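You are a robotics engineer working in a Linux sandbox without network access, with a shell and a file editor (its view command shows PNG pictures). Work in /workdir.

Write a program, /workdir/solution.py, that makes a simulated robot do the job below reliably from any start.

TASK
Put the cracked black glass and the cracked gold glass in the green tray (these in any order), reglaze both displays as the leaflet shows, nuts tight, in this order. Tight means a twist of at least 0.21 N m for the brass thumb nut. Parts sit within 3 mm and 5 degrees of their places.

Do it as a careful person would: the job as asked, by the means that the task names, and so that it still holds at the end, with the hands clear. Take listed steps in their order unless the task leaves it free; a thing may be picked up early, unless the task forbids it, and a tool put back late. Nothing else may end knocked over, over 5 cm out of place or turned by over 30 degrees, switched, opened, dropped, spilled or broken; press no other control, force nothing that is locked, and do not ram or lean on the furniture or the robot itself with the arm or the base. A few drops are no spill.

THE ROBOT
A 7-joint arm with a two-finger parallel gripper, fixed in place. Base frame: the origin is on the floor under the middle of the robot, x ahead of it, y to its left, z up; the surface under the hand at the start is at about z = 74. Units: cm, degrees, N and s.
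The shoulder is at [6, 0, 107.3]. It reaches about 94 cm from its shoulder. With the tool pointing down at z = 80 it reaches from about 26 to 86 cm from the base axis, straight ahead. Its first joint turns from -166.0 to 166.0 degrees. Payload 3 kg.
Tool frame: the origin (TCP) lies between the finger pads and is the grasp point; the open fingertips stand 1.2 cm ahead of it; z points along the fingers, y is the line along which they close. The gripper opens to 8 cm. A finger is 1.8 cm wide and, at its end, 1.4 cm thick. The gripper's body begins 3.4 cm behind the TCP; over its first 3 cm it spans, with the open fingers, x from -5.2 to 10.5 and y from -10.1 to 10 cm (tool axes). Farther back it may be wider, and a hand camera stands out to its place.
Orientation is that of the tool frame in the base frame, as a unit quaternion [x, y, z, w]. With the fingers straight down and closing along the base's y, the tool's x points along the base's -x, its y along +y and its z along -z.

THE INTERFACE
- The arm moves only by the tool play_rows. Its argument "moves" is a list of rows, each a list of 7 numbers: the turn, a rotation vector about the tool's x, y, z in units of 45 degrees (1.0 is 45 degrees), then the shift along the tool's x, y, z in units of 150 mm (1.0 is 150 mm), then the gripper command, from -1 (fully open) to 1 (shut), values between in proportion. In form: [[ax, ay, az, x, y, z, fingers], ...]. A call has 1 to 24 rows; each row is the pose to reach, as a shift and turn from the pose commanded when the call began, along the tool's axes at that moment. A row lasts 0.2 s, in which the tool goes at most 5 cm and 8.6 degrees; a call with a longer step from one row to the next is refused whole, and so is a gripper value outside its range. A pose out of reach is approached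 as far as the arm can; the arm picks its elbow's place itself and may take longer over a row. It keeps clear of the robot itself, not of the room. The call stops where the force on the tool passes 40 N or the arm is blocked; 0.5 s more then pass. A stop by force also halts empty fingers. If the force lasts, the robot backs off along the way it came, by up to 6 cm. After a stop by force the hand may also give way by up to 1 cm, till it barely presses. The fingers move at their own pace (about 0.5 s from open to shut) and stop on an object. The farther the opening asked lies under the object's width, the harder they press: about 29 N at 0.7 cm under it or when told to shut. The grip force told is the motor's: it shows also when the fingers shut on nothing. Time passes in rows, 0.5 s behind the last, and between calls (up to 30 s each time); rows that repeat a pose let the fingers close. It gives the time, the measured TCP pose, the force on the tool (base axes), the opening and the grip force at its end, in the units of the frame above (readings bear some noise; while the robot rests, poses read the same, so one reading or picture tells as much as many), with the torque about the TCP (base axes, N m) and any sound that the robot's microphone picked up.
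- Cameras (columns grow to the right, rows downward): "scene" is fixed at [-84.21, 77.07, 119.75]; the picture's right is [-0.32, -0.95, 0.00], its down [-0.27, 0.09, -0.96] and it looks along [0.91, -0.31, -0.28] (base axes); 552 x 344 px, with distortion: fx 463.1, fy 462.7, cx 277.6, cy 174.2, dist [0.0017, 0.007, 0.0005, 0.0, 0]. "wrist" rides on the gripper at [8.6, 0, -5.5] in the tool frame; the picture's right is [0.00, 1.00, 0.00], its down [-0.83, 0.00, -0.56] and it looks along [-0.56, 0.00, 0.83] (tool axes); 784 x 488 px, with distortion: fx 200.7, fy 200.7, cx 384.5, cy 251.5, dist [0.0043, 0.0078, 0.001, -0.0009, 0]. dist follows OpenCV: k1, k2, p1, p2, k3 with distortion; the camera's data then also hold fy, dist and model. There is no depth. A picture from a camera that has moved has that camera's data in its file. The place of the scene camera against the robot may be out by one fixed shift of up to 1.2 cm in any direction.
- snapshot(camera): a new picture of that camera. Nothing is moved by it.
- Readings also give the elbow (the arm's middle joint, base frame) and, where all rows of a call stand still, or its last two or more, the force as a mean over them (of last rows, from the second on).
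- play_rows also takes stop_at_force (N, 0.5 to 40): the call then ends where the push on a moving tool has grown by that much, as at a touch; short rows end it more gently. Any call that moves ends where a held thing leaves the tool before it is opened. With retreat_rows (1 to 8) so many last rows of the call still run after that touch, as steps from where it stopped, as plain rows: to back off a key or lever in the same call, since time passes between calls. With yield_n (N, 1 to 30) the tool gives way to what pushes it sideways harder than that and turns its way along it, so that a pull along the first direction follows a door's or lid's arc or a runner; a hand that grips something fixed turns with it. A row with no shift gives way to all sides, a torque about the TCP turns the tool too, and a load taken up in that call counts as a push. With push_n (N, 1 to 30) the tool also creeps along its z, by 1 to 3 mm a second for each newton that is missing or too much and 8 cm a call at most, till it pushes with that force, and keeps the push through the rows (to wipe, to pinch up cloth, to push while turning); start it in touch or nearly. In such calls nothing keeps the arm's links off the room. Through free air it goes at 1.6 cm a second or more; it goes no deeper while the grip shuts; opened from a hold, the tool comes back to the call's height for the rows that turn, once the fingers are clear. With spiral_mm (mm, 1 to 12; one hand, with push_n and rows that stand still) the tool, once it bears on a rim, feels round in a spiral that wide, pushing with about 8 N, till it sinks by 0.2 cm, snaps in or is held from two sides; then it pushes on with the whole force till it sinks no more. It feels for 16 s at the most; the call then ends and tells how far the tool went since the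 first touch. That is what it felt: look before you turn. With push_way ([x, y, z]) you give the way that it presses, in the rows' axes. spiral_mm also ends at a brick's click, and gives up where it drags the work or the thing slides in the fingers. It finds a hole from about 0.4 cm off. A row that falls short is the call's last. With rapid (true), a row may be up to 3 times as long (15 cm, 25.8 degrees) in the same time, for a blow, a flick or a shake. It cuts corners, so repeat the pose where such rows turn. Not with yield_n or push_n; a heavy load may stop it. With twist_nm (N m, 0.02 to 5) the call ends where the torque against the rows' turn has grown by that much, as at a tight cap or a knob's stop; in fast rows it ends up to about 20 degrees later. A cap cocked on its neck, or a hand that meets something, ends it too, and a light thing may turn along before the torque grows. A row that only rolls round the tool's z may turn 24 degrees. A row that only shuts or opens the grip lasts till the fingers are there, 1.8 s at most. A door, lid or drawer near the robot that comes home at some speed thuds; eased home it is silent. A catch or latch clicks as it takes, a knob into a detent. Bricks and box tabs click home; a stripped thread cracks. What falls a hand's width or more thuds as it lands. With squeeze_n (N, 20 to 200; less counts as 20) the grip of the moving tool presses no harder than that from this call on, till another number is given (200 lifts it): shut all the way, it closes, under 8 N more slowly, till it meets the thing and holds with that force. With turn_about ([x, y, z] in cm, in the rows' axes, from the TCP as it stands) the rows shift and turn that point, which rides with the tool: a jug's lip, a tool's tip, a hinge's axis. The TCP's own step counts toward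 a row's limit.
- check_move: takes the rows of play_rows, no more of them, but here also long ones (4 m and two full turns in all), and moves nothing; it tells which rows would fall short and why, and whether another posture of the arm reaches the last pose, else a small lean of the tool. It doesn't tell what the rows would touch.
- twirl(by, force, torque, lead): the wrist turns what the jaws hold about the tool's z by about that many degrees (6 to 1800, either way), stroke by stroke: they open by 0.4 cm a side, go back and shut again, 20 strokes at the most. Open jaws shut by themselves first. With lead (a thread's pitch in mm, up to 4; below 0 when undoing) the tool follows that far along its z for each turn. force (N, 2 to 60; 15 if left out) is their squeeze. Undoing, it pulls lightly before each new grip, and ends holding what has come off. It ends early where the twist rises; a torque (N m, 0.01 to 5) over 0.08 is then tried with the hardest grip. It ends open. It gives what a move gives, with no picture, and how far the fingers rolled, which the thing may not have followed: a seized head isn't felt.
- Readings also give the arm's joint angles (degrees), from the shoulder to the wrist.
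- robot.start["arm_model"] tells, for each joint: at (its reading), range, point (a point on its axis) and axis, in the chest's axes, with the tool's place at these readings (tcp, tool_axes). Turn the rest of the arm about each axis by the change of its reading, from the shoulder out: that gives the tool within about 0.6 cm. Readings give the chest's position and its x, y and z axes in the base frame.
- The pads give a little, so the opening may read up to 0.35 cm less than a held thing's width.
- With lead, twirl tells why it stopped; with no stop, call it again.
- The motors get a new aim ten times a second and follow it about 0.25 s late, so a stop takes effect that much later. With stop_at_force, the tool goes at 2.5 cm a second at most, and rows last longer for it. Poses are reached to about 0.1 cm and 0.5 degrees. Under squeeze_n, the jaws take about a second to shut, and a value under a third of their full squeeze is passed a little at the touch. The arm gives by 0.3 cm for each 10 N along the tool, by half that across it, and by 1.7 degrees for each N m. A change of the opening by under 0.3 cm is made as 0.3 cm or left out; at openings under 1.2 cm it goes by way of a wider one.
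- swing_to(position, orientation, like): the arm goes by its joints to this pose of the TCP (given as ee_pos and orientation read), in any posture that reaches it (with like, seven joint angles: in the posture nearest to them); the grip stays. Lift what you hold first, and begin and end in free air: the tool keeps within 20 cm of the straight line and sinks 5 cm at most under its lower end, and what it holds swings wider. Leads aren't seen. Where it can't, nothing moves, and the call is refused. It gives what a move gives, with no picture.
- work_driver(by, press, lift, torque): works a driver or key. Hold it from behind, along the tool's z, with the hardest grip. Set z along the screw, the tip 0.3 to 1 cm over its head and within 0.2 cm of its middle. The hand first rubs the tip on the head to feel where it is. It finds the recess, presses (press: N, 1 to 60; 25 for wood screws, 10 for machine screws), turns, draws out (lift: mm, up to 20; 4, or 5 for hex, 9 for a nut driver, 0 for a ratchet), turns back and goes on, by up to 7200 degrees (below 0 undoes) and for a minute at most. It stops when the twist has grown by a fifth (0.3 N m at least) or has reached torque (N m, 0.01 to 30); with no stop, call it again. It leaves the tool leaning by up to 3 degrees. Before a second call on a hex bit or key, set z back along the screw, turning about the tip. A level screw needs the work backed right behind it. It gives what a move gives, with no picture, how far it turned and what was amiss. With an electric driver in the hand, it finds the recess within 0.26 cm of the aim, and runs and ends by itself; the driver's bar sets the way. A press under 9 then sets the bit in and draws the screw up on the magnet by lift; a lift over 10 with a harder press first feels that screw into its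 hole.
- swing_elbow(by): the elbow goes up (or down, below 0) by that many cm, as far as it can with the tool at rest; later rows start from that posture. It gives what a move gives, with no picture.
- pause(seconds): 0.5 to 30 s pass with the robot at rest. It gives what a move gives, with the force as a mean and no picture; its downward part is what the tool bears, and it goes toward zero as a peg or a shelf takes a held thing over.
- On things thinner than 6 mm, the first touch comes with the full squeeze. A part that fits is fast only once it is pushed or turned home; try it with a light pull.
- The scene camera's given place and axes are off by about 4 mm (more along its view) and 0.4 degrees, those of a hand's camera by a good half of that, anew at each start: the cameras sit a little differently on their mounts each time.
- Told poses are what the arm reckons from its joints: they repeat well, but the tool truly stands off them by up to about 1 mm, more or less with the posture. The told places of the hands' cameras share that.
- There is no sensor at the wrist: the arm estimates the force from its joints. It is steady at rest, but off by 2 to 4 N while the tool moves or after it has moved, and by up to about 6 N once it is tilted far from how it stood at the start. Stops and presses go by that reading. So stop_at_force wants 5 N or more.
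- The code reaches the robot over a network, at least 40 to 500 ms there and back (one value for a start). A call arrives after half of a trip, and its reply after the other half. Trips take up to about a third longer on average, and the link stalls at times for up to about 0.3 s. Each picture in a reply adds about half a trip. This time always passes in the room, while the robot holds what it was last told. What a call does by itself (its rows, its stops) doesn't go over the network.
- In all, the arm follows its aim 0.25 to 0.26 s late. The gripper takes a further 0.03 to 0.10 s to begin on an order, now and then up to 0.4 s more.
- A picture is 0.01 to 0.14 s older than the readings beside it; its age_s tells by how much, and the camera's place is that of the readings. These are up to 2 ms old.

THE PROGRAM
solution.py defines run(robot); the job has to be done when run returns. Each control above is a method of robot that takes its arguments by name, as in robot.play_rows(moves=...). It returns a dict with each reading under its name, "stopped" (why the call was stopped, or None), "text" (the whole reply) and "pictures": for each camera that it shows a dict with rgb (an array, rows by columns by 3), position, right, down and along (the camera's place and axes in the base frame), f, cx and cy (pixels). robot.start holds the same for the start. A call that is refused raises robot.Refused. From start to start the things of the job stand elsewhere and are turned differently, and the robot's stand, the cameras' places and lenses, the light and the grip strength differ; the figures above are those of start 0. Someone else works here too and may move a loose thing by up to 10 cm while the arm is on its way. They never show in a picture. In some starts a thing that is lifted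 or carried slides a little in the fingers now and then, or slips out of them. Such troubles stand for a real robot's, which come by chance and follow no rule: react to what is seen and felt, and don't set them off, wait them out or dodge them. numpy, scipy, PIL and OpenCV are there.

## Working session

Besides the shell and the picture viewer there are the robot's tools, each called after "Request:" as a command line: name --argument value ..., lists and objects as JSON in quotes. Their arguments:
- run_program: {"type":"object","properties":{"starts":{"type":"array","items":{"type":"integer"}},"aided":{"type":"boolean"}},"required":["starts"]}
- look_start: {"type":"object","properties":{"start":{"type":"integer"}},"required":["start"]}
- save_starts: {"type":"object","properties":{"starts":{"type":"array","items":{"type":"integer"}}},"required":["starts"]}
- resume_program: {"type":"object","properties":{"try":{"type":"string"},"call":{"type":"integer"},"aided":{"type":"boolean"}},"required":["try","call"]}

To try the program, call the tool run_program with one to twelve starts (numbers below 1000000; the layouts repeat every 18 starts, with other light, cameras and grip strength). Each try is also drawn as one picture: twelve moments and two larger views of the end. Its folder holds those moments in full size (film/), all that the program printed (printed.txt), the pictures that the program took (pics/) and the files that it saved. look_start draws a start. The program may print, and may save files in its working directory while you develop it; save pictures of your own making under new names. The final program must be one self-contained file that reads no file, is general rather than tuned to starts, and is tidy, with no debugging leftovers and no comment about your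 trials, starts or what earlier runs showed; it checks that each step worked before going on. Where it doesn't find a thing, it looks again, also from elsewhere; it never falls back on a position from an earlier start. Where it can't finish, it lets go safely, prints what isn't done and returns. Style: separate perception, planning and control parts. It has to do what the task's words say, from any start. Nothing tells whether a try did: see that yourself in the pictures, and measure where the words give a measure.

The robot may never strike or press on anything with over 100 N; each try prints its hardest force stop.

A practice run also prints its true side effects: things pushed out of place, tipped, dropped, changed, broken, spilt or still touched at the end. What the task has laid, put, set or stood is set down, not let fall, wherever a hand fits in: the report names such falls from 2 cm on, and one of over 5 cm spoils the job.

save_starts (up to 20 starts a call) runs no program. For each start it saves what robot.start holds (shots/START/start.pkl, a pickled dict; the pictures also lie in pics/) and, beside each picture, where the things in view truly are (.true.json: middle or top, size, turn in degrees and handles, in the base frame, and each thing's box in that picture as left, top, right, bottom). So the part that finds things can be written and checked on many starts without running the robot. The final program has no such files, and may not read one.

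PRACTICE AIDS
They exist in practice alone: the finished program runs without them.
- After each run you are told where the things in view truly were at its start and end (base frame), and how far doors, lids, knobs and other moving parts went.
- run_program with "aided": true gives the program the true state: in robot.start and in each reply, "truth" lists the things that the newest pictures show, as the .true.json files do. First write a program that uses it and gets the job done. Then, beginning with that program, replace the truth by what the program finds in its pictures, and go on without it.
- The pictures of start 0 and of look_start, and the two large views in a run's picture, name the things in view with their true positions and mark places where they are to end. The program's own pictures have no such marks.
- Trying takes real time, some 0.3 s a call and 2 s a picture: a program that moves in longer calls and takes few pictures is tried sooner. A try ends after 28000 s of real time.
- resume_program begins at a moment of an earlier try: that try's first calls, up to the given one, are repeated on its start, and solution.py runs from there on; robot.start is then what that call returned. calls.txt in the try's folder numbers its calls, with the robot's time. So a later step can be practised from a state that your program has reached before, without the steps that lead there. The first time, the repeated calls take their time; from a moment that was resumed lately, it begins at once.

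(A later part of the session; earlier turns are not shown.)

```bash
cd /workdir && cat src/d_planning.py
```

```text
# ============================================================================
# Planning
# ============================================================================

POINTING_DOWN = motion([0, 0, 0, 0, 180, 0])
FINGERTIPS = 1.2                  # ahead of the TCP
WRIST_TURN = (-108.0, 203.0)      # the tool's heading, counted from the arm's own direction
WRIST_BEHIND, WRIST_ASIDE, WRIST_REACH = 20.7, 8.8, 71.2
HAND = np.vstack([grid((-3.3, 3.3), (-10.1, 10.1), -3.4, 1.5), grid((-5.2, 10.5), (-3, 3), -3.4, 1.5)])
ARM = np.vstack([HAND[HAND[:, 0] < -3] - [0, 0, depth] for depth in (1.5, 3, 5)]
                + [grid((-7, 7), (-7, 7), z, 3.5) for z in (-10, -18, -28)])
LEANS = (0, 6, 12, 18, 24, 30, -6, -12, -18)
RELEASE_GAP = 0.3                 # between each finger and a part that is let go
HIGHEST_RELEASE = 1.3             # over a seat, where the fingers cannot go lower
LONGEST_DRAG = 12
LEANING = 8                       # the tilt from which a part is taken to lean on something
FREE_BENCH = (-45, -18), (36, 30)                 # its corners in the mould's frame


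def tool_pose(x, y, z, heading, pitch=0.0, roll=0.0):
    """The tool pointing down, with its camera looking towards `heading`."""
    return pose(x, y, z, heading) @ motion([0, 0, 0, roll, pitch, 0]) @ POINTING_DOWN


def heading_of(tool):
    return yaw_of(tool @ POINTING_DOWN)


def at_height(frame, z):
    return raised(frame, z - frame[2, 3])


class Kinematics:
    """What the arm can reach, and the way between two poses that its wrist allows."""

    def __init__(self, start):
        self.shoulder = np.add(start["chest position"], start["arm_model"]["point"][0])

    def bearing(self, tool):
        wrist = tool[:3, 3] - WRIST_BEHIND * tool[:3, 2] - self.shoulder
        return np.degrees(np.arctan2(wrist[1], wrist[0]))

    def wrist_turn(self, tool, near=np.mean(WRIST_TURN)):
        return near + wrap(heading_of(tool) - self.bearing(tool) - near)

    def slack(self, tool):
        """How many cm the arm could stretch or fold farther; below 0 if a pose is out of reach."""
        to_flange = tool[:3, 3] - WRIST_BEHIND * tool[:3, 2] - self.shoulder
        axial = to_flange @ tool[:3, 2]
        radial = np.sqrt(to_flange @ to_flange - axial ** 2) - WRIST_ASIDE
        return min(WRIST_REACH - np.hypot(axial, radial), radial - 15)

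    def reaches(self, tool):
        return self.slack(tool) > 0 and WRIST_TURN[0] < self.wrist_turn(tool) < WRIST_TURN[1]

    def strain(self, tool):
        """A cost for a pose near the arm's limits; infinite if it, or the way down to it, is out of reach."""
        if not (self.reaches(tool) and self.reaches(raised(tool, 6))):
            return np.inf
        turn = self.wrist_turn(tool)
        return abs(turn - 20) / 60 + 0.5 * max(turn - 185, 0) + 8 * max(1.0 - self.slack(tool), 0)

    def path(self, start, wrist_turn, targets, stride):
        """Poses along straight lines through the targets, at most `stride` cm apart."""
        def numbers(tool, turn):
            lean = tool[:3, :3] @ tool_pose(0, 0, 0, heading_of(tool))[:3, :3].T
            return np.r_[tool[:3, 3], Rotation.from_matrix(lean).as_rotvec(degrees=True),
                         self.bearing(tool) + turn]

        wrist_turn = self.wrist_turn(start, wrist_turn)
        waypoints = [numbers(start, wrist_turn)]
        for target in targets:
            turn = self.wrist_turn(target, wrist_turn)
            if abs(turn - wrist_turn) > 20:
                turn = self.wrist_turn(target)
            wrist_turn, change = turn, numbers(target, turn) - waypoints[-1]
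            count = max(1, int(np.ceil(max(np.linalg.norm(change[:3]) / stride,
                                           np.hypot(np.linalg.norm(change[3:6]), change[6]) / 7.5))))
            strides = np.r_[0.35, 0.7, np.ones(count - 1), 0.7, 0.35] if count > 2 else np.ones(count)
            waypoints += list(waypoints[-1] + np.outer(np.cumsum(strides) / strides.sum(), change))
        return [motion(w[:6]) @ tool_pose(0, 0, 0, w[6]) for w in waypoints[1:]]


class Relief:
    """The top faces of all that the hand must not touch, over a level floor."""

    def __init__(self, bodies, floor):
        frames = np.array([place @ middle for place, faces in bodies for middle, _ in faces]).reshape(-1, 4, 4)
        frames[:, :3, 2] = (0, 0, 1)
        self.inverses = np.linalg.inv(frames)
        self.halves = np.array([halves for _, faces in bodies for _, halves in faces]).reshape(-1, 2)
        self.floor = floor

    def clearances(self, points, margin=0.0):
        """How far each point can sink before it meets a face that is widened by a margin."""
        local = self.inverses[:, :3, :3] @ points.T + self.inverses[:, :3, 3:]
        over = (abs(local[:, :2]) < self.halves[..., None] + margin).all(1)
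        return np.minimum(local[:, 2].min(0, where=over, initial=np.inf), points[:, 2] - self.floor)

    def room(self, points, margin=0.0):
        return self.clearances(points, margin).min(initial=np.inf)

    def emerged(self, kind, frame):
        """A tilted pose, raised by as much as its lower half dips into what lies under it."""
        points = transform(frame, kind.underside)
        room = self.clearances(points[points[:, 2] < frame[2, 3]])
        return raised(frame, -room.min(where=room > -0.35, initial=0.0))

    def bed(self, kind, frame):
        """The pose in which a part comes to rest on what lies under it."""
        room = self.clearances(transform(frame, kind.underside))
        under = room > -0.35
        if not under.any():
            return frame
        plane = np.c_[np.ones(under.sum()), kind.underside[under, :2]]
        sink, along_x, along_y = linprog([-1, 0, 0], plane, room[under], bounds=[(-9, 9), (-1, 1), (-1, 1)]).x
        return raised(frame, -sink) @ motion([0, 0, 0, *np.degrees([-along_y, along_x]), 0])

    def slide(self, kind, frame, way):
        """The poses of a part, cm by cm, as it is dragged till it is stopped; and whether it grazes anything."""
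        core = (abs(kind.underside[:, :2]) < np.array(kind.size[:2]) / 2 - 0.5).all(1)
        for _ in range(LONGEST_DRAG):
            points = transform(frame, kind.underside)
            free = self.clearances(points) > -0.15
            if any(self.room(points[free & core] + [*share * way, 0]) < -0.15 for share in (0.25, 0.5, 0.75, 1)):
                return
            frame = self.bed(kind, pose(*way) @ frame)
            yield frame, self.room(transform(frame, kind.underside), 0.25) < -0.35


def joined(first, second):
    """Whether two pedestals belong to one rest."""
    return any(apart(first @ pose(side * REST_PITCH), second) < 1.2 for side in (1, -1))


def finger_points(narrowest, widest):
    """Points on the undersides of the fingers as they move between two openings."""
    back = widest / 2 + 1.4
    finger = np.vstack([grid((-0.9, 0.9), (narrowest / 2, back), FINGERTIPS, 0.45),
                        grid((-1.1, 1.1), (back, back + 1.5), -0.8, 0.6)])
    return np.vstack([finger, finger * [1, -1, 1]])


@dataclass(eq=False)
class Part:
    kind: Kind
    pose: np.ndarray
    hold: np.ndarray = None       # its pose in the tool's frame, while it is in the hand
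    host: "Part" = None           # the tray or the mould, once it is in its place there
    handled: bool = False         # whether it has been in the hand
    misses: list = field(default_factory=list)    # tool poses at which it could not be taken
    drags: list = field(default_factory=list)     # directions in which it has been dragged

    def tool_for(self, goal, height=0.0):
        """The pose of the tool that holds it this high over a goal."""
        return raised(goal, height) @ np.linalg.inv(self.hold)


@dataclass
class Seat:
    """Where a part is to end, and how it gets there."""
    host: Part                    # the tray or the mould
    place: np.ndarray             # in the frame of the host
    guided: float                 # the height over the seat from which guides surround it
    slack: tuple = (0.3, 0.27)    # how far its corners may end off: sideways and upwards
    studded: bool = False         # whether the way down over studs may have to be felt for
    walled: bool = False          # whether a part can be led in along a wall
    symmetry: float = 360.0       # the turn after which any part lies as well in it

    @property
    def pose(self):
        return self.host.pose @ self.place

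    def poses(self, kind):
        return [self.pose @ pose(yaw=turn) for turn in np.arange(0, 360, min(kind.symmetry, self.symmetry))]

    def nearest(self, kind, frame):
        return min(self.poses(kind), key=lambda goal: kind.displacement(goal, frame))

    def holds(self, kind, frame, lift=0.0):
        """Whether a part at this pose is in the seat, or no more than `lift` over it."""
        goal = self.nearest(kind, frame)
        rise = kind.rise(goal, frame)
        return (not kind.righting and kind.displacement(goal, frame) < self.slack[0]
                and -0.6 < rise.min() and rise.max() < self.slack[1] + lift)


class TraySeat(Seat):
    def holds(self, kind, frame, lift=0.0):
        """Whether a part lies anywhere inside the tray."""
        corners = transform(np.linalg.solve(self.host.pose, frame), kind.corners)
        return (abs(corners) < (TRAY.size[0] / 2, TRAY.size[1] / 2, 2.0 + lift)).all()


@dataclass
class Grasp:
    tool: np.ndarray              # in the part's frame
    opening: float                # of the fingers on their way down
    roll: float                   # by which the fingers will turn the part as they shut
    cost: float


@dataclass
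class Stroke:
    """The fingertips move a part sideways, to bring it where it can be taken."""
    tool: np.ndarray              # as they begin
    opening: float
    shift: np.ndarray
    bearing: bool = True          # whether they bear on its top; if not, they push its end


class Planner:
    """Chooses how the hand goes about a part, given what lies round it."""

    def __init__(self, relief, mould, kinematics):
        self.relief, self.mould, self.kinematics = relief, mould, kinematics

    def awkwardness(self, tool):
        """A cost for a hand that is near the arm's limits, or far out from where the bench is known to be free."""
        distance = np.linalg.norm(transform(tool, HAND) - self.mould[:3, 3], axis=1).max()
        return self.kinematics.strain(tool) + 0.5 * max(distance - 30, 0)

    def shortfall(self, tool, span, gap, clearance):
        """How far the tool has to stay over a pose for open fingers to keep clear, and what that costs."""
        hand = self.relief.room(transform(tool, HAND), 0.8) - 0.5
        fingers = [self.relief.room(transform(tool, finger_points(span + 2 * margin, span + 2 * gap)), margin)
                   for margin in (0.08, 0.4)]
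        needed, wanted = (max(0.0, clearance - min(room, hand)) for room in fingers)
        return needed, 10 * needed + 8 * min(wanted - needed, 1.0)

    def release(self, kind, tool):
        """How far over a pose the tool lets go, and what that costs."""
        height, cost = self.shortfall(tool, kind.grip.span, RELEASE_GAP, 0.1)
        return height, cost + self.kinematics.strain(tool) if height < HIGHEST_RELEASE else np.inf

    def goal(self, part, goals):
        """Of equally good poses for a part in the hand, the one that the arm suits best, or None."""
        costs = [self.release(part.kind, part.tool_for(goal))[1] for goal in goals]
        return goals[np.argmin(costs)] if np.isfinite(min(costs)) else None

    def grasp(self, part, goals, least=np.inf):
        """The best way, under a cost of `least`, to hold a part both where it lies and at a goal; or None.

        The fingers go as deep as there is room for, so that a part may slide in them and still be held.
        For a thin part they bear lightly on what it lies on.
        """
        kind, best = part.kind, None
        grip, thickness = kind.grip, kind.size[2]
        clearance = min(0.15, thickness - 0.4)
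        for roll, lean, offset, heading in product(grip.rolls, LEANS, grip.offsets, grip.headings):
            cost = (1.5 if lean < 0 else 1.0) * abs(lean) + 1.5 * abs(roll) + 0.5 * offset ** 2 - 0.4 * offset
            if cost >= least:
                continue
            tool = (part.pose @ pose(yaw=heading) @ tool_pose(offset, 0, grip.tips, 0, lean)
                    @ motion([0, 0, 0, roll, 0, 0]) @ pose(z=-FINGERTIPS))
            cost += self.awkwardness(tool)
            cost += 10 * sum(np.linalg.norm(step_between(miss, tool)) < 4 for miss in part.misses)
            if cost >= least:
                continue
            leaning, rolling = abs(np.sin(np.radians([lean, roll])))
            span = grip.span + thickness * rolling
            options = [(*self.shortfall(tool, span, gap, clearance), gap) for gap in (0.7, 0.45, 0.25)]
            rise, crowding, gap = min(options, key=lambda option: option[1] - 5 * option[2])
            if grip.tips + rise - clearance - 0.9 * leaning + span / 2 * rolling > 0.65 * thickness:
                continue
            cost += crowding + 5 * (0.7 - gap)
            held, squared = np.linalg.solve(part.pose, raised(tool, rise)), roll if thickness > 1 else 0
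            if cost < least:
                cost += min((self.release(kind, goal @ held @ motion([0, 0, 0, -squared, 0, 0]))[1]
                             for goal in goals), default=np.inf)
            if cost < least:
                best, least = Grasp(held, span + 2 * gap, squared, cost), cost
        return best

    def shift(self, part, goals):
        """The stroke that frees a part, or None. One that is wedged would jam if the fingers bore on it."""
        across, along = part.kind.ranges
        sides = (transform(part.pose, grid((x, x), along, 0, 0.5)) for x in across)
        wedged = tilt_of(part.pose) > LEANING and all(self.relief.room(side, 0.5) < 0 for side in sides)
        return self.push(part, goals) if wedged else self.drag(part, goals)

    def push(self, part, goals):
        """The stroke that pushes a part by one end till the other can be taken, or None."""
        kind, best, least = part.kind, None, np.inf
        for turn, length in product((0, 180), (1.5, 2.5, 3.5, 4.5)):
            frame = part.pose @ pose(yaw=turn)
            way, end = levelled(frame)[:2, 1], kind.size[1] / 2
            ahead = transform(frame, grid((-2, 2), (end, end + length + 0.5), 0, 0.5))
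            grasp = self.relief.room(ahead) > -0.3 and self.grasp(Part(kind, pose(*length * way) @ part.pose), goals)
            for side, reach in ((90, 0.9), (0, 1.4), (180, 1.4)) if grasp else ():
                tool = tool_pose(*transform(frame, (0, -end - reach - 0.6, 0)), yaw_of(frame) + side)
                tools = [pose(*way * s, FINGERTIPS - 0.5) @ tool for s in np.linspace(0, length + 0.6, 6)]
                cost = grasp.cost + self.awkwardness(tools[0]) + length
                if cost < least and self.clear(tools, 0):
                    best, least = Stroke(tools[0], 0, way * (length + 0.6), bearing=False), cost
        return best

    def drag(self, part, goals):
        """The stroke that drags a part to where it lies flat and is easy to take, or None."""
        kind, best, least = part.kind, None, 140.0
        for way in map(unit, yaw_of(part.pose) + np.arange(0, 360, 22.5)):
            outlay = 12 * sum(way @ tried > 0.8 for tried in part.drags) - 20 * way @ part.pose[:2, 2]
            frames, costs = [part.pose], [np.inf]
            for frame, grazes in self.relief.slide(kind, part.pose, way):
                frames.append(frame)
                outlay += 1.5 + 5 * grazes
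                if outlay >= least or self.overhang(frame) > self.overhang(part.pose):
                    break
                grasp = tilt_of(frame) < 3 and self.grasp(Part(kind, frame), goals, least - outlay)
                costs.append(grasp.cost if grasp else np.inf)
                total = outlay + min(max(costs[-margin:]) + 12 * (3 - margin) for margin in (1, 2, 3))
                if total < least:
                    strokes = (self.stroke(kind, frames, lead * way) for lead in (0, 2, 3.5, 4.5))
                    stroke = next(filter(None, strokes), None)
                    if stroke is None:
                        break
                    best, least = stroke, total
        return best

    def overhang(self, frame):
        """How far a pose lies outside the stretch of bench that is known to be free."""
        place = np.linalg.solve(self.mould, frame)[:2, 3]
        return abs(place - place.clip(*FREE_BENCH)).max()

    def stroke(self, kind, frames, lead):
        """How the hand follows a part through some poses, bearing on it so far from its middle; or None."""
        opening, slope, spot = max(kind.grip.span / 2 - 0.7, 0), frames[0][:2, 2], lead @ frames[0][:2, :2]
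        if (abs(spot) > np.maximum(np.array(kind.size[:2]) / 2 - 1, 0.3)).any():
            return None
        tops = [transform(frame, (*spot, kind.size[2])) for frame in frames]
        ways = [[tool_pose(x, y, z + FINGERTIPS, heading) for x, y, z in tops] for heading in range(0, 360, 15)]
        costs = [max(map(self.awkwardness, (tools[0], tools[-1]))) + 20 * abs(slope @ tools[0][:2, 1])
                 + sum(self.shortfall(tool, opening, 0, 0)[1] for tool in tools) if self.clear(tools, opening)
                 else np.inf for tools in ways]
        tools = ways[np.argmin(costs)]
        return Stroke(tools[0], opening, tops[-1][:2] - tops[0][:2]) if np.isfinite(min(costs)) else None

    def clear(self, tools, opening):
        return all(self.shortfall(tool, opening, 0, 0)[0] == 0 for tool in tools)

    def perches(self, kind, pedestals):
        """The best few poses on some pedestals in which a part can be turned upright."""
        def cost(perch):
            tools = [raised(tool, height) for turn in quarter_turns(kind, perch) for tool in turn for height in (0, 1)]
            outwards = abs(wrap(heading_of(tools[0]) - self.kinematics.bearing(tools[0]))) if tools else 0
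            if (outwards > 115 or self.relief.room(transform(perch, kind.underside)) < -0.1
                    or not all(map(self.kinematics.reaches, tools))
                    or any(self.relief.room(transform(tool, ARM), 0.3) < 0 for tool in tools)
                    or any(self.shortfall(tool, kind.righting.span, 0.5, 0)[0] > 0 for tool in tools)):
                return np.inf
            grips = [perch @ tool_pose(0, 0, kind.grip.tips + FINGERTIPS, heading) for heading in (0, 180)]
            return abs(outwards - 80) / 20 + min(self.release(kind, tool)[1] + self.awkwardness(tool) for tool in grips)

        perches = [top @ pose(yaw=yaw) @ kind.righting.perch for top in pedestals for yaw in range(0, 360, 15)]
        costs = [cost(perch) for perch in perches]
        return [perches[k] for k in np.argsort(costs)[:3] if np.isfinite(costs[k])]


def quarter_turns(kind, perch):
    """The poses of the tool before and after each turn that brings a perched part upright."""
    place = perch @ np.linalg.inv(kind.righting.perch)
    return [[place @ tool_pose(x, 0, z, 0, lean) @ pose(z=-FINGERTIPS - 0.05) for x, z, lean in turn]
            for turn in kind.righting.turns]


def slanted_way(kind, goal, rim, end):
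    """Poses that dip one end of a flat part into its pocket, push it to the wall and level the part."""
    pivot = pose(0, end * kind.size[1] / 2)
    return [goal @ pose(0, end * y, rim + z) @ pivot @ motion([0, 0, 0, -end * slant, 0, 0]) @ np.linalg.inv(pivot)
            for y, z, slant in ((-0.2, 0.3, 3), (-0.2, -0.3, 3), (0.13, -0.3, 3), (0.13, -0.3, 0))]


def nudge(caught):
    """How far to aim off a seat, in its axes, after a part was caught at these poses against it."""
    pattern = [(0, 0), (0, 0), (1, 0), (-1, 0), (0, 0), (0, 1), (0, -1), (1, 1), (-1, -1)]
    downhill = sum(p[:2, 2] / np.linalg.norm(p[:2, 2]) for p in caught if tilt_of(p) > 1.2)
    return 0.06 * (np.clip(downhill, -2, 2) + np.array(pattern[len(caught) % len(pattern)]))


def pocket(near_bar, far_bar, x, z):
    """The middle of the pocket between two guide bars that face each other."""
    near, far = transform(near_bar, (x, 0.2, 0)), transform(far_bar, (-x, 0.2, 0))
    along = far - near
    return pose(*(near + far)[:2] / 2, z, np.degrees(np.arctan2(-along[0], along[1])))
```

```bash
cd /workdir && sed -n 1,330p src/e_control.py
```

```text
# ============================================================================
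# Control
# ============================================================================

class Unfinished(Exception):
    """A step of the job cannot be done."""


class Arm:
    """Moves the tool to poses in the base frame and takes pictures with its camera.

    Each move returns why the robot stopped early, or None.
    """
    WIDEST = 8.0

    def __init__(self, robot):
        self.robot = robot
        self.reading = robot.start
        self.kinematics = Kinematics(robot.start)
        self.calibration = Calibration()
        self.mount = np.linalg.solve(self.tool, camera_pose(robot.start["pictures"]["wrist"]))
        self.asked_opening = self.WIDEST
        self.aim = self.tool      # the pose that the robot was last told; its rows count from there

    @property
    def tool(self):
        turn = Rotation.from_quat(self.reading["orientation"]).as_rotvec(degrees=True)
        return motion(np.r_[self.reading["ee_pos"], turn])

    @property
    def opening(self):
        return self.reading["grip_width"]

    def play(self, poses, **options):
        fingers = 1 - 2 * self.asked_opening / self.WIDEST
        for first in range(0, len(poses), 24):
            batch = poses[first:first + 24]
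            steps = [step_between(self.aim, p) for p in batch]
            rows = [[*map(float, s[3:] / 45), *map(float, s[:3] / 15), float(fingers)] for s in steps]
            self.reading = self.robot.play_rows(moves=rows, **options)
            lag = step_between(batch[-1], self.tool)
            shift, turn = np.linalg.norm(lag.reshape(2, 3), axis=1)
            followed = shift < 0.14 and turn < 0.7 and not self.reading["stopped"]
            self.aim = batch[-1] @ motion(0.3 * lag) if followed else self.tool
            if self.reading["stopped"] or shift > 1.5 or turn > 3:
                return self.reading["stopped"] or "the arm fell short"
        return None

    def route(self, *targets, stride=4.5):
        return self.kinematics.path(self.tool, -self.reading["joint angles"][6], targets, stride)

    def move(self, *targets, stride=4.5):
        poses = self.route(*targets, stride=stride)
        return self.play(poses + poses[-1:] * 2)

    def travel(self, target, ceiling, stride=4.5):
        """Go up to the height `ceiling`, across, and gently down to a pose."""
        start = self.tool
        over = at_height(target, max(ceiling, target[2, 3]))
        if apart(start, target) < 1.5 and np.linalg.norm(step_between(start, target)[3:]) < 8:
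            return self.move(at_height(target, max(start[2, 3], target[2, 3])), target, stride=1.5)
        stopped = self.move(at_height(start, max(ceiling, start[2, 3])), over, stride=stride)
        return stopped or (self.move(target, stride=1.5) if over[2, 3] > target[2, 3] else None)

    def settle(self, target):
        """Take out what is left of the way to a pose, in hops too long for the motors to ignore."""
        for _ in range(3):
            error = step_between(self.tool, target)
            if np.linalg.norm(error[:3]) < 0.04 and np.linalg.norm(error[3:]) < 0.2:
                break
            stopped = self.move(raised(target, 0.3), raised(target, 0.3), target, stride=1.0)
            if stopped:
                return stopped
        return None

    def lower(self, target, force=7.0, stride=0.24):
        """Go slowly to a pose nearby; a touch ends the move."""
        start = self.tool
        step = step_between(start, target)
        count = max(1, int(np.linalg.norm(step[:3]) / stride))
        poses = [start @ motion(step * k / count) for k in range(1, count + 1)]
        return self.play(poses + [target] * 2, stop_at_force=force)

    def feel_way_down(self):
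        """Press lightly and circle, till what is held finds its studs and sinks."""
        return self.play([self.aim] * 3, push_n=6, spiral_mm=2, push_way=[float(-z) for z in self.tool[2, :3]])

    def rub(self, shift):
        """Move sideways while pressing lightly down."""
        return self.play([pose(*shift * k / 24) @ self.aim for k in range(1, 25)], push_n=6, stop_at_force=15)

    def lift(self, height):
        return self.move(raised(self.tool, height), stride=1.0)

    def set_opening(self, opening):
        self.asked_opening = float(np.clip(opening, 0, self.WIDEST))
        return self.play([self.aim] * 3)

    def twirl(self, angle, squeeze, torque, pitch):
        self.reading = self.robot.twirl(by=float(angle), force=squeeze, torque=torque, lead=10 * pitch)
        self.aim, self.asked_opening = self.tool, self.opening
        return self.reading["stopped"]

    def squeeze(self, force):
        """Shut the jaws with a force, as far as they are strong enough."""
        self.asked_opening = 0.0
        self.play([self.aim] * 8, squeeze_n=force)
        corrected = force * force / max(self.reading["gripper_force"], 1.0)
        self.play([self.aim] * 5, squeeze_n=float(min(corrected, 200)))

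    def resists_turning(self, force):
        """Turn a many-sided thing; returns whether it stays while the jaws ride up over its corners."""
        start, opening = self.tool, self.asked_opening
        self.squeeze(force)
        readings = [self.opening]
        for angle in range(5, 70, 5):
            if self.play([start @ pose(yaw=angle)] * 3):
                break
            readings.append(self.opening)
        self.set_opening(opening)
        return max(readings - np.minimum.accumulate(readings)) > 0.045

    def look(self):
        shot = self.robot.snapshot(camera="wrist")["pictures"]["wrist"]
        picture = Picture(shot, self.calibration, self.tool @ self.mount)
        picture.cover_gripper(self.tool, self.opening)
        return picture


# How far a pose may be off, in the part's axes: lying flat at a known height, lying anyhow, after a fall.
FLAT = (0.5, 0.5, 0.04, 0.1, 0.1, 3.0)
ANYHOW = (0.5, 0.5, 0.3, 3.0, 3.0, 3.0)
FALLEN = (1.0, 1.0, 1.0, 12.0, 12.0, 6.0)
CONVINCING, CERTAIN = 0.5, 0.65   # merits of a sighting that is believed, and of one that ends a search


class Bench:
    """What is known of the things on the bench; carries the camera round to find out."""
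    # Tool poses in the mould's frame, as the arguments of tool_pose.
    CALIBRATION_VIEWS = [(0, 3, 14, 90), (-10, 4, 12, 90), (-3, 0, 11, 180), (-6, 0, 15, 180, 22),
                         (10, 4, 12, 90), (3, 0, 11, 5), (0, 7, 14, 90, 25),
                         (-5, 3, 13, 90, 0, 22), (5, 3, 13, 90, 0, -22)]
    SURVEYS = [[(28, -8, 24, 90), (0, -8, 24, 90), (-30, -8, 24, 90)],
               [(-36, 0, 20, 110), (-20, -14, 20, 70), (-12, 5, 20, 90),
                (12, 5, 20, 90), (16, -14, 20, 110), (28, 0, 20, 70)]]
    EXTENT = (54, 33)             # of the bench round the mould
    LOOSE_KINDS = (TRAY, NEW_GLASS, PAD, GOLD_GLASS, BAR, NUT, PLATE, BLACK_GLASS)

    def __init__(self, arm):
        self.arm = arm
        self.fixture = Part(MOULD, pose())
        self.leaflets = []
        self.pedestals = []       # the tops of those on which flat parts are supplied
        self.parts = []

    @property
    def mould(self):
        return self.fixture.pose

    @property
    def surface(self):
        return self.mould @ pose(z=-BASE_HEIGHT)

    def relief(self, without=None, floor=0.0):
        bodies = [(leaflet, LEAFLET.faces) for leaflet in self.leaflets]
        bodies += [(top, PEDESTAL.faces) for top in self.pedestals]
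        bodies += [(pose(*(first + second)[:3, 3] / 2, yaw_of(first)), REST_LINK)
                   for first, second in combinations(self.pedestals, 2) if joined(first, second)]
        bodies += [(part.pose, part.kind.faces) for part in [self.fixture, *self.parts]
                   if part is not without and part.hold is None]
        return Relief(bodies, self.surface[2, 3] + floor)

    def planner(self, without=None):
        return Planner(self.relief(without), self.mould, self.arm.kinematics)

    @property
    def load(self):
        """The part in the hand, or None."""
        return next((part for part in self.parts if part.hold is not None), None)

    def go_to(self, target):
        """Bring the tool to a pose, over all that lies on the way, and no higher than that takes."""
        arm, load = self.arm, self.load
        riders = [finger_points(*sorted([arm.opening, arm.asked_opening])), HAND + [0, 0, 0.5]]
        if load:
            riders.append(transform(load.hold, grid(*load.kind.ranges, -0.6, 1.5)))
        relief, riders = self.relief(floor=TALLEST_PART), np.vstack(riders)
        route = [arm.tool, *arm.route(at_height(target, arm.tool[2, 3]), stride=1.5)]
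        room = min(relief.room(transform(tool, riders), 1.0) for tool in route)
        return arm.travel(target, arm.tool[2, 3] - room + (0.6 if load else 1.5), 3.0 if load else 4.5)

    def look(self):
        """A picture in which what the hand holds is disregarded."""
        picture, load = self.arm.look(), self.load
        if load:
            picture.cover(transform(self.arm.tool @ load.hold, load.kind.corners))
        return picture

    def view(self, tool):
        """A picture from a pose, or as near to it as the arm reaches."""
        inwards = (self.arm.kinematics.shoulder - tool[:3, 3]) * [1, 1, 0]
        for share in np.arange(0, 0.4, 0.03):
            nearer = pose(*share * inwards) @ tool
            if self.arm.kinematics.reaches(nearer):
                self.go_to(nearer)
                break
        return self.look()

    def views_of(self, place, stands=((-4, 90), (4, 90))):
        """Pictures of a place and what is round it, each from so far to its side and with such a heading."""
        x, y, _ = np.linalg.solve(self.mould, place)[:3, 3]
        return [self.view(self.mould @ tool_pose(np.clip(x, -45, 28) + side, np.clip(y + 1, -19, 14), 13, heading))
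                for side, heading in stands]

    def survey(self, views):
        return [self.view(self.mould @ tool_pose(*view)) for view in views]

    def under(self, place):
        """The spot of the bench under a pose."""
        return self.surface @ pose(*np.linalg.solve(self.mould, place)[:2, 3])

    def find_mould(self):
        """Find the mould and calibrate the wrist camera on it."""
        for picture in self.distant_pictures():
            score, guess = search(EMPTY_MOULD, [picture], pose(30, 0, BENCH_HEIGHT + BASE_HEIGHT),
                                  (55, 80), count=1, scale=2.0)[0]
            if score < 0.3:
                continue
            self.fixture.pose = guess
            self.arm.move(at_height(self.arm.tool, max(self.arm.tool[2, 3], guess[2, 3] + 24)))
            sightings = detect(EMPTY_MOULD, [self.view(guess @ tool_pose(0, 3, 22, 90))], guess, (10, 10),
                               (0, -3, 3), (1, 1, 1, 0.01, 0.01, 3))
            if not sightings or sightings[0].merit < 0.4:
                continue
            self.fixture.pose = levelled(sightings[0].pose)
            sighting = calibrate(self.arm.calibration, self.survey(self.CALIBRATION_VIEWS), self.mould)
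            if sighting.support > 0.6:
                self.fixture.pose = sighting.pose
                return
        raise Unfinished("the bonding mould was not found")

    def distant_pictures(self):
        yield self.arm.look()
        yield Picture(self.arm.robot.start["pictures"]["scene"], Calibration())
        for bearing in (30, -30, 80, -80):
            self.arm.travel(pose(yaw=bearing) @ tool_pose(42, 0, BENCH_HEIGHT + 34, 0), BENCH_HEIGHT + 34)
            yield self.arm.look()

    def take_stock(self):
        pictures = self.survey(self.SURVEYS[0])
        matches = search(LEAFLET, pictures, self.surface @ pose(-15, 25), (70, 12),
                         turns=np.arange(-21, 22, 1.5), count=6, scale=2.0)
        for score, leaflet in matches:
            if score > 0.25 and all(apart(leaflet, other) > 36 for other in self.leaflets):
                self.leaflets.append(fit(LEAFLET, leaflet, pictures, (0.01, 0.5, 0.01, 0.01, 0.01, 2)).pose)
        for kind in self.LOOSE_KINDS:
            sightings = detect(kind, pictures, self.surface, self.EXTENT, (kind.height,), FLAT)
            for sighting in self.unexplained(sightings, pictures, CONVINCING)[:kind.count]:
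                self.enter(kind, sighting.pose)

    def enter(self, kind, frame):
        """Add a part to the stock, and with it what it is supplied on."""
        part = Part(kind, frame)
        self.parts.append(part)
        supplied = at_height(levelled(frame), self.surface[2, 3] + kind.height)
        if abs(kind.rise(frame, supplied)).max() < 0.6:
            part.pose = supplied
            if kind in (GOLD_GLASS, BLACK_GLASS):
                self.enter(DISPLAY, supplied @ DISPLAY_UNDER_GLASS)
            elif kind.height:
                self.pedestals.append(supplied)
        return part

    def unexplained(self, sightings, pictures, least_merit, sought=None):
        """The sightings that lie in free space and that no known part accounts for; the best first."""
        def buried(sighting):
            bodies = [(leaflet, LEAFLET.faces) for leaflet in self.leaflets]
            bodies += [(self.mould, MOULD.faces[:1])] if sighting.kind.grip else []
            return Relief(bodies, self.surface[2, 3]).room(transform(sighting.pose, sighting.kind.corners), -0.7) < -1

        def accounts_for(part, sighting):
            return (sighting.kind.grip and apart(sighting.pose, part.pose) < 0.6 * min(sighting.kind.size[:2])
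                    and fit(part.kind, part.pose, pictures, FLAT, WIDELY).merit > sighting.merit - 0.1)

        known = [part for part in self.parts if part.kind.grip and part is not sought and part.hold is None]
        clear = [s for s in sightings if s.merit > least_merit * (1.25 if s.kind in (TEETH_UP, TEETH_DOWN) else 1.0)]
        return [s for s in sorted(clear, key=lambda s: -s.merit)
                if not buried(s) and not any(accounts_for(part, s) for part in known)]

    def recognise(self, kind, pictures, area, extent, least_merit, sought):
        """Sightings of a part, however it may lie."""
        sightings = detect(kind, pictures, area, extent, (kind.height,), FLAT)
        for posture in POSTURES.get(kind.name, [kind]) if kind.grip else ():
            sightings += detect(posture, pictures, area, extent, range(5), FALLEN, posture.tumbles)
        return self.unexplained(sightings, pictures, least_merit, sought)

    def searches(self, near):
        """Pictures, with the area that they cover: round the pose `near` first, then all over the bench."""
        if near is not None:
            yield self.views_of(near), self.under(near), (15, 15)
        for views in self.SURVEYS:
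            yield self.survey(views), self.surface, self.EXTENT

    def look_for(self, kind, near=None, sought=None):
        """A sighting of a part of a kind, confirmed from three sides."""
        examined, sightings = [], []
        for pictures, area, extent in self.searches(near):
            hints = self.recognise(kind, pictures, area, extent, 0.6 * CONVINCING, sought)
            for hint in islice((h for h in hints if all(apart(h.pose, place) > 2 for place in examined)), 3):
                examined.append(hint.pose)
                close = self.views_of(hint.pose, ((0, 150), (0, 90), (0, 30)))
                sightings += self.recognise(kind, close, self.under(hint.pose), (4, 4), CONVINCING, sought)
                if any(sighting.merit > CERTAIN for sighting in sightings):
                    return max(sightings, key=lambda s: s.merit)
        if sightings:
            return max(sightings, key=lambda s: s.merit)
        raise Unfinished(f"the {kind.name} was not found")

    def find(self, kind, near):
        """The waiting part of a kind that lies nearest to a pose."""
        waiting = [part for part in self.parts if part.kind is kind and not part.host]
        if waiting:
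            return min(waiting, key=lambda part: apart(part.pose, near))
        sighting = self.look_for(kind)
        return self.enter(sighting.kind, sighting.pose)

    def find_again(self, part):
        """Find a part that has fallen or been moved. A bar that seems to have swapped its ends has rolled over."""
```

```bash
cd /workdir && sed -n 331,640p src/e_control.py; cat src/f_job.py
```

```text
        sighting = self.look_for(part.kind, part.pose, part)
        swapped = part.handled and part.kind in END_FOR_END and sighting.pose[:2, 0] @ part.pose[:2, 0] < 0
        part.kind = END_FOR_END[sighting.kind] if swapped else sighting.kind
        part.pose = sighting.pose @ pose(yaw=180 * swapped)
        part.pose = self.settled(part)[0]

    def settled(self, part):
        """A part's pose, level on what is under it if it lies about so; and how far that may be off."""
        relief = self.relief(part)
        if tilt_of(part.pose) > LEANING:
            return relief.emerged(part.kind, part.pose), ANYHOW
        bed = relief.bed(part.kind, part.pose)
        flat = tilt_of(bed) < 1 and abs(part.kind.rise(part.pose, bed)).max() < 0.35
        return (bed, FLAT) if flat else (part.pose, ANYHOW)

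    def refresh(self, part, pictures):
        """Correct the pose of a part that is in view; returns by how much, or None if it is not there."""
        guess, spread = self.settled(part)
        kinds = POSTURES[NUT.name] if part.kind.name == NUT.name else [part.kind]
        sighting = max((fit(kind, guess, pictures, spread, WIDELY) for kind in kinds),
                       key=lambda s: s.merit + 0.05 * (s.kind is part.kind))
        if sighting.merit < 0.8 * CONVINCING:
            return None
        before, part.kind, part.pose = part.pose, sighting.kind, sighting.pose
        if tilt_of(part.pose) > LEANING:
            part.pose = self.settled(part)[0]
        return np.linalg.norm(step_between(before, part.pose)[:3])

    def review_rest(self, near):
        """Measure anew a rest by a pose, on the bare pedestal that shows best; rests stand loose."""
        close = [top for top in self.pedestals if apart(top, near) < 10]
        pictures = self.views_of(near) if close else []
        found = [(sighting, top) for top in close for sighting in detect(PEDESTAL, pictures, top, (3, 3), (0,), FLAT)]
        sighting, top = max(found, key=lambda pair: pair[0].merit, default=(None, None))
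        if sighting and sighting.merit > CERTAIN:
            seen = np.linalg.solve(top, sighting.pose)
            change = top @ pose(*seen[:2, 3], yaw=wrap(yaw_of(seen), 180)) @ np.linalg.inv(top)
            self.pedestals = [change @ each if each is top or joined(top, each) else each for each in self.pedestals]

    def has_moved(self, host, picture):
        """Whether a picture tells against where the tray or the mould is thought to stand."""
        sighting = fit(host.kind, host.pose, [picture], FLAT, WIDELY)
        return sighting.support < 0.17 or host.kind.displacement(host.pose, sighting.pose) > 0.5

    def locate(self, host):
        """Measure anew where the tray or the mould stands; what lies in it goes along."""
        guess = host.pose
        for _ in range(2):
            sighting = fit(host.kind, guess, self.views_of(guess), FLAT, WIDELY)
            if sighting.merit > 0.9 * CONVINCING:
                guess = sighting.pose
                break
            guess = self.look_for(host.kind, guess).pose
        if host.kind.displacement(host.pose, guess) > 0.1:
            change = at_height(levelled(guess), host.pose[2, 3]) @ np.linalg.inv(host.pose)
            for part in [host] + [part for part in self.parts if part.host is host]:
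                part.pose = change @ part.pose


class Handler:
    """Picks parts up and sets them down, looking before and after each move that counts."""

    def __init__(self, arm, bench):
        self.arm, self.bench = arm, bench
        self.taken_at = None      # the pose of the part in the hand, and the tool's, as it was taken

    def transfer(self, part, seat):
        """Bring a part to its seat, from wherever it lies or falls."""
        bench = self.bench
        for attempt in range(12):
            if (not part.kind.righting and self.pick(part, seat.poses(part.kind))
                    and self.place(part, seat) and self.check(part, seat)):
                break
            self.put_back()
            bench.find_again(part)
            bench.locate(seat.host)
            if not seat.holds(part.kind, part.pose):
                self.make_ready(part, seat)
            elif attempt or not bench.planner(part).grasp(part, seat.poses(part.kind)):
                break
        else:
            raise Unfinished(f"the {part.kind.name} could not be brought into its place")
        part.host = seat.host
        return part

    def make_ready(self, part, seat):
        """Shift or turn a stray part till it lies so that it can be taken."""
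        for _ in range(6):
            planner, kind = self.bench.planner(part), part.kind
            goals = planner.perches(kind, self.bench.pedestals) if kind.righting else seat.poses(kind)
            if planner.grasp(part, goals) is None or len(part.misses) > 2:
                stroke = planner.shift(part, goals)
                if stroke is None:
                    return
                self.shove(part, stroke)
            elif not kind.righting:
                return
            elif self.pick(part, goals):
                self.turn_over(part, goals)
            self.put_back()
            self.bench.find_again(part)

    def shove(self, part, stroke):
        """Drag or push a part, if it is still seen in its place when the fingers are over it."""
        arm, bench = self.arm, self.bench
        arm.asked_opening = stroke.opening
        change = None if bench.go_to(raised(stroke.tool, 4)) else bench.refresh(part, [arm.look()])
        if change is not None and change < 0.7 and not arm.move(raised(stroke.tool, 2.0), stride=1.0):
            if stroke.bearing:
                arm.lower(raised(stroke.tool, -0.5), force=5, stride=0.12)
                arm.rub(stroke.shift)
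            elif not arm.lower(stroke.tool):
                arm.lower(pose(*stroke.shift) @ stroke.tool, force=10)
            part.pose = pose(*stroke.shift) @ part.pose
            part.drags.append(stroke.shift / np.linalg.norm(stroke.shift))
            part.misses.clear()
        arm.lift(4)
        bench.review_rest(part.pose)

    def turn_over(self, part, perches):
        """Set the part in the hand on a pedestal and roll it upright there."""
        arm, bench, kind = self.arm, self.bench, part.kind
        perch = bench.planner().goal(part, perches) if self.measure_hold(part) else None
        if perch is None or not self.set_down(part, part.tool_for(perch, self.drop(part, perch))):
            return
        if not kind.righting.turns or bench.refresh(part, [arm.look()]) is None or part.kind is not kind:
            return
        span, turns = kind.righting.span, quarter_turns(kind, at_height(levelled(part.pose), perch[2, 3]))
        arm.asked_opening = span + 1.0
        bench.go_to(raised(turns[0][0], 2.5))
        for start, end in turns:
            if not (arm.move(raised(start, 0.3), stride=1.0) or arm.settle(raised(start, 0.3)) or arm.lower(start)):
                arm.set_opening(span - 0.8)
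                if abs(arm.opening - span) < 0.45 and not arm.move(raised(start, 0.8), raised(end, 0.8)):
                    arm.lower(end, stride=0.12)
            arm.set_opening(span + 1.0)
        arm.move(raised(arm.tool, 4), tool_pose(*raised(arm.tool, 7)[:3, 3], heading_of(arm.tool)))

    def pick(self, part, goals):
        """Take a part so that it can be set down at one of the goals; returns whether it is in the hand."""
        arm, bench, grip = self.arm, self.bench, part.kind.grip
        grasp, picture = self.approach(part, goals)
        if grasp is None:
            return False
        tool = part.pose @ grasp.tool
        over = raised(tool, 0.5 + part.kind.size[2] - min(grip.tips, 0))
        if not (arm.lower(over, force=10, stride=0.4) or arm.settle(over)):
            arm.lower(tool, force=10, stride=0.14)
        change = bench.refresh(part, [picture, arm.look()])
        part.misses.append(tool)
        if change is None or change > 0.35 or arm.tool[2, 3] > tool[2, 3] + 0.45:
            arm.lift(4)
            return False
        arm.set_opening(grip.span - 0.8)
        if abs(arm.opening - grip.span) > 0.45:
            self.let_go(part)
            return False
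        self.taken_at, part.handled = (part.pose, arm.tool), True
        contact = arm.tool @ pose(z=0.8)
        part.hold = pose(z=0.8) @ motion([0, 0, 0, grasp.roll, 0, 0]) @ np.linalg.solve(contact, part.pose)
        part.hold[1, 3] = 0.0
        arm.lift(1)
        if self.holds(part):
            part.misses.clear()
        return part.hold is not None

    def approach(self, part, goals):
        """Bring the open fingers over a part; returns the grasp and the picture that confirms it."""
        arm, bench, kind = self.arm, self.bench, part.kind
        for _ in range(4):
            grasp = bench.planner(part).grasp(part, goals)
            if grasp is None:
                break
            arm.asked_opening = grasp.opening
            if bench.go_to(raised(part.pose @ grasp.tool, 3.5 - min(kind.grip.tips, 0))):
                part.misses.append(part.pose @ grasp.tool)
                break
            picture = arm.look()
            change = bench.refresh(part, [picture])
            if change is None or part.kind is not kind:
                break
            if change < 0.3:
                return grasp, picture
        return None, None

    def holds(self, part):
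        """Whether the part is still between the fingers; if not, it is taken to lie under them."""
        if part.hold is not None:
            part.pose = self.arm.tool @ part.hold
        if self.arm.opening < part.kind.grip.span - 0.5:
            part.hold = None
        return part.hold is not None

    def measure_hold(self, part):
        """See how the part sits in the fingers now; returns whether it still does."""
        if not self.holds(part):
            return False
        tool = self.arm.tool
        contact = pose(*transform(tool, (0, 0, 0.4)), heading_of(tool))
        sighting = track(part.kind, part.pose, [self.arm.look()], contact)
        if sighting.merit > 0.6 * CONVINCING:
            part.hold, part.pose = np.linalg.solve(tool, sighting.pose), sighting.pose
        return True

    def carry(self, part, seat):
        """Bring the part in the hand over its seat; returns the pose it is to take there, or None."""
        bench = self.bench
        for located in (False, True):
            goal = bench.planner().goal(part, seat.poses(part.kind))
            if goal is None:
                return None
            bench.go_to(part.tool_for(goal, seat.guided + 2.0))
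            if not self.measure_hold(part):
                return None
            if located or not bench.has_moved(seat.host, bench.look()):
                return goal
            bench.locate(seat.host)

    def place(self, part, seat):
        """Bring the part in the hand into its seat and let go of it; returns whether that was done."""
        arm = self.arm
        goal = self.carry(part, seat)
        if goal is None:
            return False
        caught = []
        for _ in range(12):
            aim = goal @ pose(*nudge(caught))
            if not self.hover(part, aim, max(seat.guided, self.drop(part, aim)) + 0.3):
                return False
            drop = self.drop(part, aim)
            if drop > HIGHEST_RELEASE:
                return False
            if caught and seat.walled and drop < seat.guided - 0.3:
                self.lead_in(part, aim, seat.guided)
            arm.lower(part.tool_for(aim, drop))
            if seat.studded and self.holds(part) and part.pose[2, 3] > aim[2, 3] + drop + 0.25:
                arm.feel_way_down()
            if not self.measure_hold(part):
                return False
            if not seat.holds(part.kind, part.pose, drop + 0.06):
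                caught.append(np.linalg.solve(goal, part.pose))
            elif drop < seat.guided or part.kind.displacement(goal, part.pose) < 0.3 * seat.slack[0]:
                self.let_go(part)
                return True
            arm.lift(max(goal[2, 3] + seat.guided + 0.6 - part.pose[2, 3], 0.6))
        return False

    def drop(self, part, goal):
        """How far over its goal the part is when the fingers can go no lower."""
        return self.bench.planner().release(part.kind, part.tool_for(goal))[0]

    def hover(self, part, goal, height):
        """Hold the part exactly over a pose, by what the camera sees of it."""
        self.arm.move(part.tool_for(goal, height), stride=1.0)
        for _ in range(3):
            if not self.measure_hold(part):
                return False
            target = part.tool_for(goal, height)
            correction = np.linalg.norm(step_between(self.arm.tool, target)[:3])
            self.arm.settle(target)
            if correction < 0.2:
                break
        return self.holds(part)

    def lead_in(self, part, goal, rim):
        """Bring a flat part into a tight pocket, the end nearer to the fingers first."""
        end = np.copysign(1, np.linalg.inv(part.hold)[1, 3])
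        over, dipped, pushed, level = map(part.tool_for, slanted_way(part.kind, goal, rim, end))
        if not (self.arm.move(over, stride=1.0) or self.arm.lower(dipped)):
            self.arm.move(pushed, level, stride=0.25)

    def let_go(self, part):
        self.arm.set_opening(max(self.arm.opening, part.kind.grip.span + 2 * RELEASE_GAP))
        part.hold = None
        clear = self.arm.tool @ pose(z=-2)
        self.arm.move(clear, raised(clear, 2), stride=1.0)

    def set_down(self, part, tool):
        """Let go of the part in the hand at a pose of the tool; returns whether it got that far."""
        self.bench.go_to(raised(tool, 2.5))
        if not self.holds(part):
            return False
        self.arm.lower(tool, stride=0.14)
        self.holds(part)
        self.let_go(part)
        return True

    def put_back(self):
        """Set what is in the hand down where it was taken from."""
        part = self.bench.load
        if part and self.holds(part):
            origin, tool = self.taken_at
            shift = origin[:2, 3] - (tool @ part.hold)[:2, 3]
            self.set_down(part, pose(*shift) @ tool)

    def check(self, part, seat):
        """Whether a part that was let go lies in its seat."""
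        arm, bench = self.arm, self.bench
        pictures, aside = [arm.look()], raised(arm.tool @ motion([1.5, 2.0, 0, 0, 0, 0]), 3)
        if bench.has_moved(seat.host, pictures[0]):
            bench.locate(seat.host)
        for last in (False, True):
            sighting = fit(part.kind, at_height(part.pose, seat.pose[2, 3]), pictures, ANYHOW)
            if sighting.merit > 0.8 * CONVINCING and seat.holds(part.kind, sighting.pose):
                part.pose = sighting.pose
                return True
            if not last:
                pictures.append(bench.view(aside))
        return False


# ============================================================================
# The job
# ============================================================================

DISPLAY_Z, GLASS_Z, PAD_Z, PLATE_Z = 0.58, 0.78, 0.98, 1.45
PLATE_TOP = PLATE_Z + 0.8
NUT_Z = STUD_TOP - 0.5            # where a nut is let go, just over the start of the thread
THREAD_PITCH = 0.125
TIGHTENING_TORQUE = 0.35          # N m; well over the 0.21 asked for, as the arm's sense of it is rough
RUNNING_SQUEEZE = 20              # N
TIGHTENING_SQUEEZE = 32           # N; the jaws ride over a nut's corners at about 0.012 N m for each N


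class Job:
    def __init__(self, robot):
        self.arm = Arm(robot)
        self.bench = Bench(self.arm)
        self.handler = Handler(self.arm, self.bench)
        self.bars, self.nuts = [], []
        self.steps = [("find the mould and the parts", self.get_ready),
                      ("put the cracked glasses in the tray", self.scrap_glasses),
                      ("lay the displays on their beds", self.lay_displays),
                      ("set the guide bars on their dowels", self.set_bars),
                      ("lay the new glasses", self.lay_glasses),
                      ("lay the press pads", self.lay_pads),
                      ("set the press plate over the studs", self.set_plate),
                      ("put the nuts on the studs", self.start_nuts),
                      ("tighten the nuts", self.tighten_nuts)]

    def install(self, kind, place, guides_top, **options):
        """Bring a part of a kind to its place in the mould."""
        seat = Seat(self.bench.fixture, place, guides_top - place[2, 3], **options)
        return self.handler.transfer(self.bench.find(kind, seat.pose), seat)

    def sides(self, kind):
        """The signs of x in the mould, the far one from the supply first: no part passes over its fellow."""
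        supply = self.bench.find(kind, self.bench.mould)
        near = np.copysign(1, np.linalg.solve(self.bench.mould, supply.pose)[0, 3])
        return -near, near

    def get_ready(self):
        self.bench.find_mould()
        self.bench.take_stock()

    def scrap_glasses(self):
        bench = self.bench
        tray = bench.find(TRAY, bench.mould)
        bench.locate(tray)
        for kind, x in ((GOLD_GLASS, 1.5), (BLACK_GLASS, -1.5)):
            seat = TraySeat(tray, pose(x, 0, 0.6), 2.0, (2.0, 1.2), symmetry=180)
            self.handler.transfer(bench.find(kind, bench.mould), seat)

    def lay_displays(self):
        for side in self.sides(DISPLAY):
            self.install(DISPLAY, pose(side * BED_X, 0, DISPLAY_Z), PIN_TOP, slack=(0.3, 0.16))

    def set_bars(self):
        self.bars = [self.install(BAR, pose(0, y, 0, yaw), DOWEL_TOP) for y, yaw in ((-BAR_Y, 0), (BAR_Y, 180))]

    def fill_pockets(self, kind, z):
        for side in self.sides(kind):
            near, far = (np.linalg.solve(self.bench.mould, bar.pose) for bar in self.bars)
            self.install(kind, pocket(near, far, side * BED_X, z), BAR.size[2], walled=True)

    def lay_glasses(self):
        self.fill_pockets(NEW_GLASS, GLASS_Z)

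    def lay_pads(self):
        self.fill_pockets(PAD, PAD_Z)

    def set_plate(self):
        self.install(PLATE, pose(z=PLATE_Z), STUD_TOP, slack=(0.5, 0.35), studded=True)

    def start_nuts(self):
        for side in self.sides(NUT):
            self.bench.locate(self.bench.fixture)
            place = pose(side * STUD_X, 0, NUT_Z)
            self.nuts.append(self.install(NUT, place, STUD_TOP, slack=(1.2, 0.3), studded=True))

    def straddle(self, nut):
        """Bring the open fingers round a nut on its stud; returns how far it stands over the plate."""
        arm, bench = self.arm, self.bench
        arm.set_opening(NUT.grip.span + 1.4)
        if apart(arm.tool, nut.pose) > 1:
            bench.locate(bench.fixture)
        stud = bench.mould @ pose(np.sign(np.linalg.solve(bench.mould, nut.pose)[0, 3]) * STUD_X)
        above = tool_pose(*stud[:2, 3], stud[2, 3] + STUD_TOP + 3, 0)
        above = tool_pose(*above[:3, 3], arm.kinematics.bearing(above) + 70)
        bench.go_to(above)
        picture = arm.look()
        guesses = [stud @ pose(z=z, yaw=yaw) for z in np.arange(PLATE_TOP, NUT_Z, 0.3) for yaw in (0, 15)]
        sighting = max((fit(NUT, guess, [picture], (0.02, 0.02, 0.5, 0.3, 0.3, 8)) for guess in guesses),
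                       key=lambda s: s.merit)
        if sighting.merit < 0.6 * CONVINCING:
            return None
        nut.pose = sighting.pose
        tool = at_height(above, nut.pose[2, 3] + 0.45 + FINGERTIPS)
        arm.settle(raised(tool, 0.5))
        arm.lower(tool)
        return nut.pose[2, 3] - stud[2, 3] - PLATE_TOP

    def gap_under(self, nut):
        for _ in range(3):
            gap = self.straddle(nut)
            if gap is not None:
                return gap
            self.bench.locate(self.bench.fixture)
        raise Unfinished("a nut is not seen on its stud")

    def tighten_nuts(self):
        """Run both nuts down to the plate, then tighten them by turns till neither gives any more."""
        arm = self.arm
        for nut in self.nuts:
            for _ in range(8):
                way = self.gap_under(nut) - 0.05
                angle = min(360 * way / THREAD_PITCH, 900)
                if way < 0.04 or arm.twirl(angle, RUNNING_SQUEEZE, TIGHTENING_TORQUE, THREAD_PITCH):
                    break
        firm = 0
        for nut in self.nuts[::-1] * 9:
            self.gap_under(nut)
            arm.twirl(150, TIGHTENING_SQUEEZE, TIGHTENING_TORQUE, THREAD_PITCH)
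            firm = firm + 1 if self.gap_under(nut) < 0.3 and arm.resists_turning(TIGHTENING_SQUEEZE) else 0
            if firm == 3:
                return
        raise Unfinished("the nuts do not come tight")

    def withdraw(self):
        self.handler.put_back()
        self.arm.set_opening(max(self.arm.asked_opening, self.arm.opening + 0.6))
        self.arm.lift(10)


def run(robot):
    job = Job(robot)
    for index, (_, step) in enumerate(job.steps):
        try:
            step()
        except (Unfinished, robot.Refused) as trouble:
            print(f"Stopped: {trouble}. Not done: " + "; ".join(name for name, _ in job.steps[index:]) + ".")
            break
    else:
        print("Both displays are reglazed and the nuts are tight.")
    job.withdraw()
```

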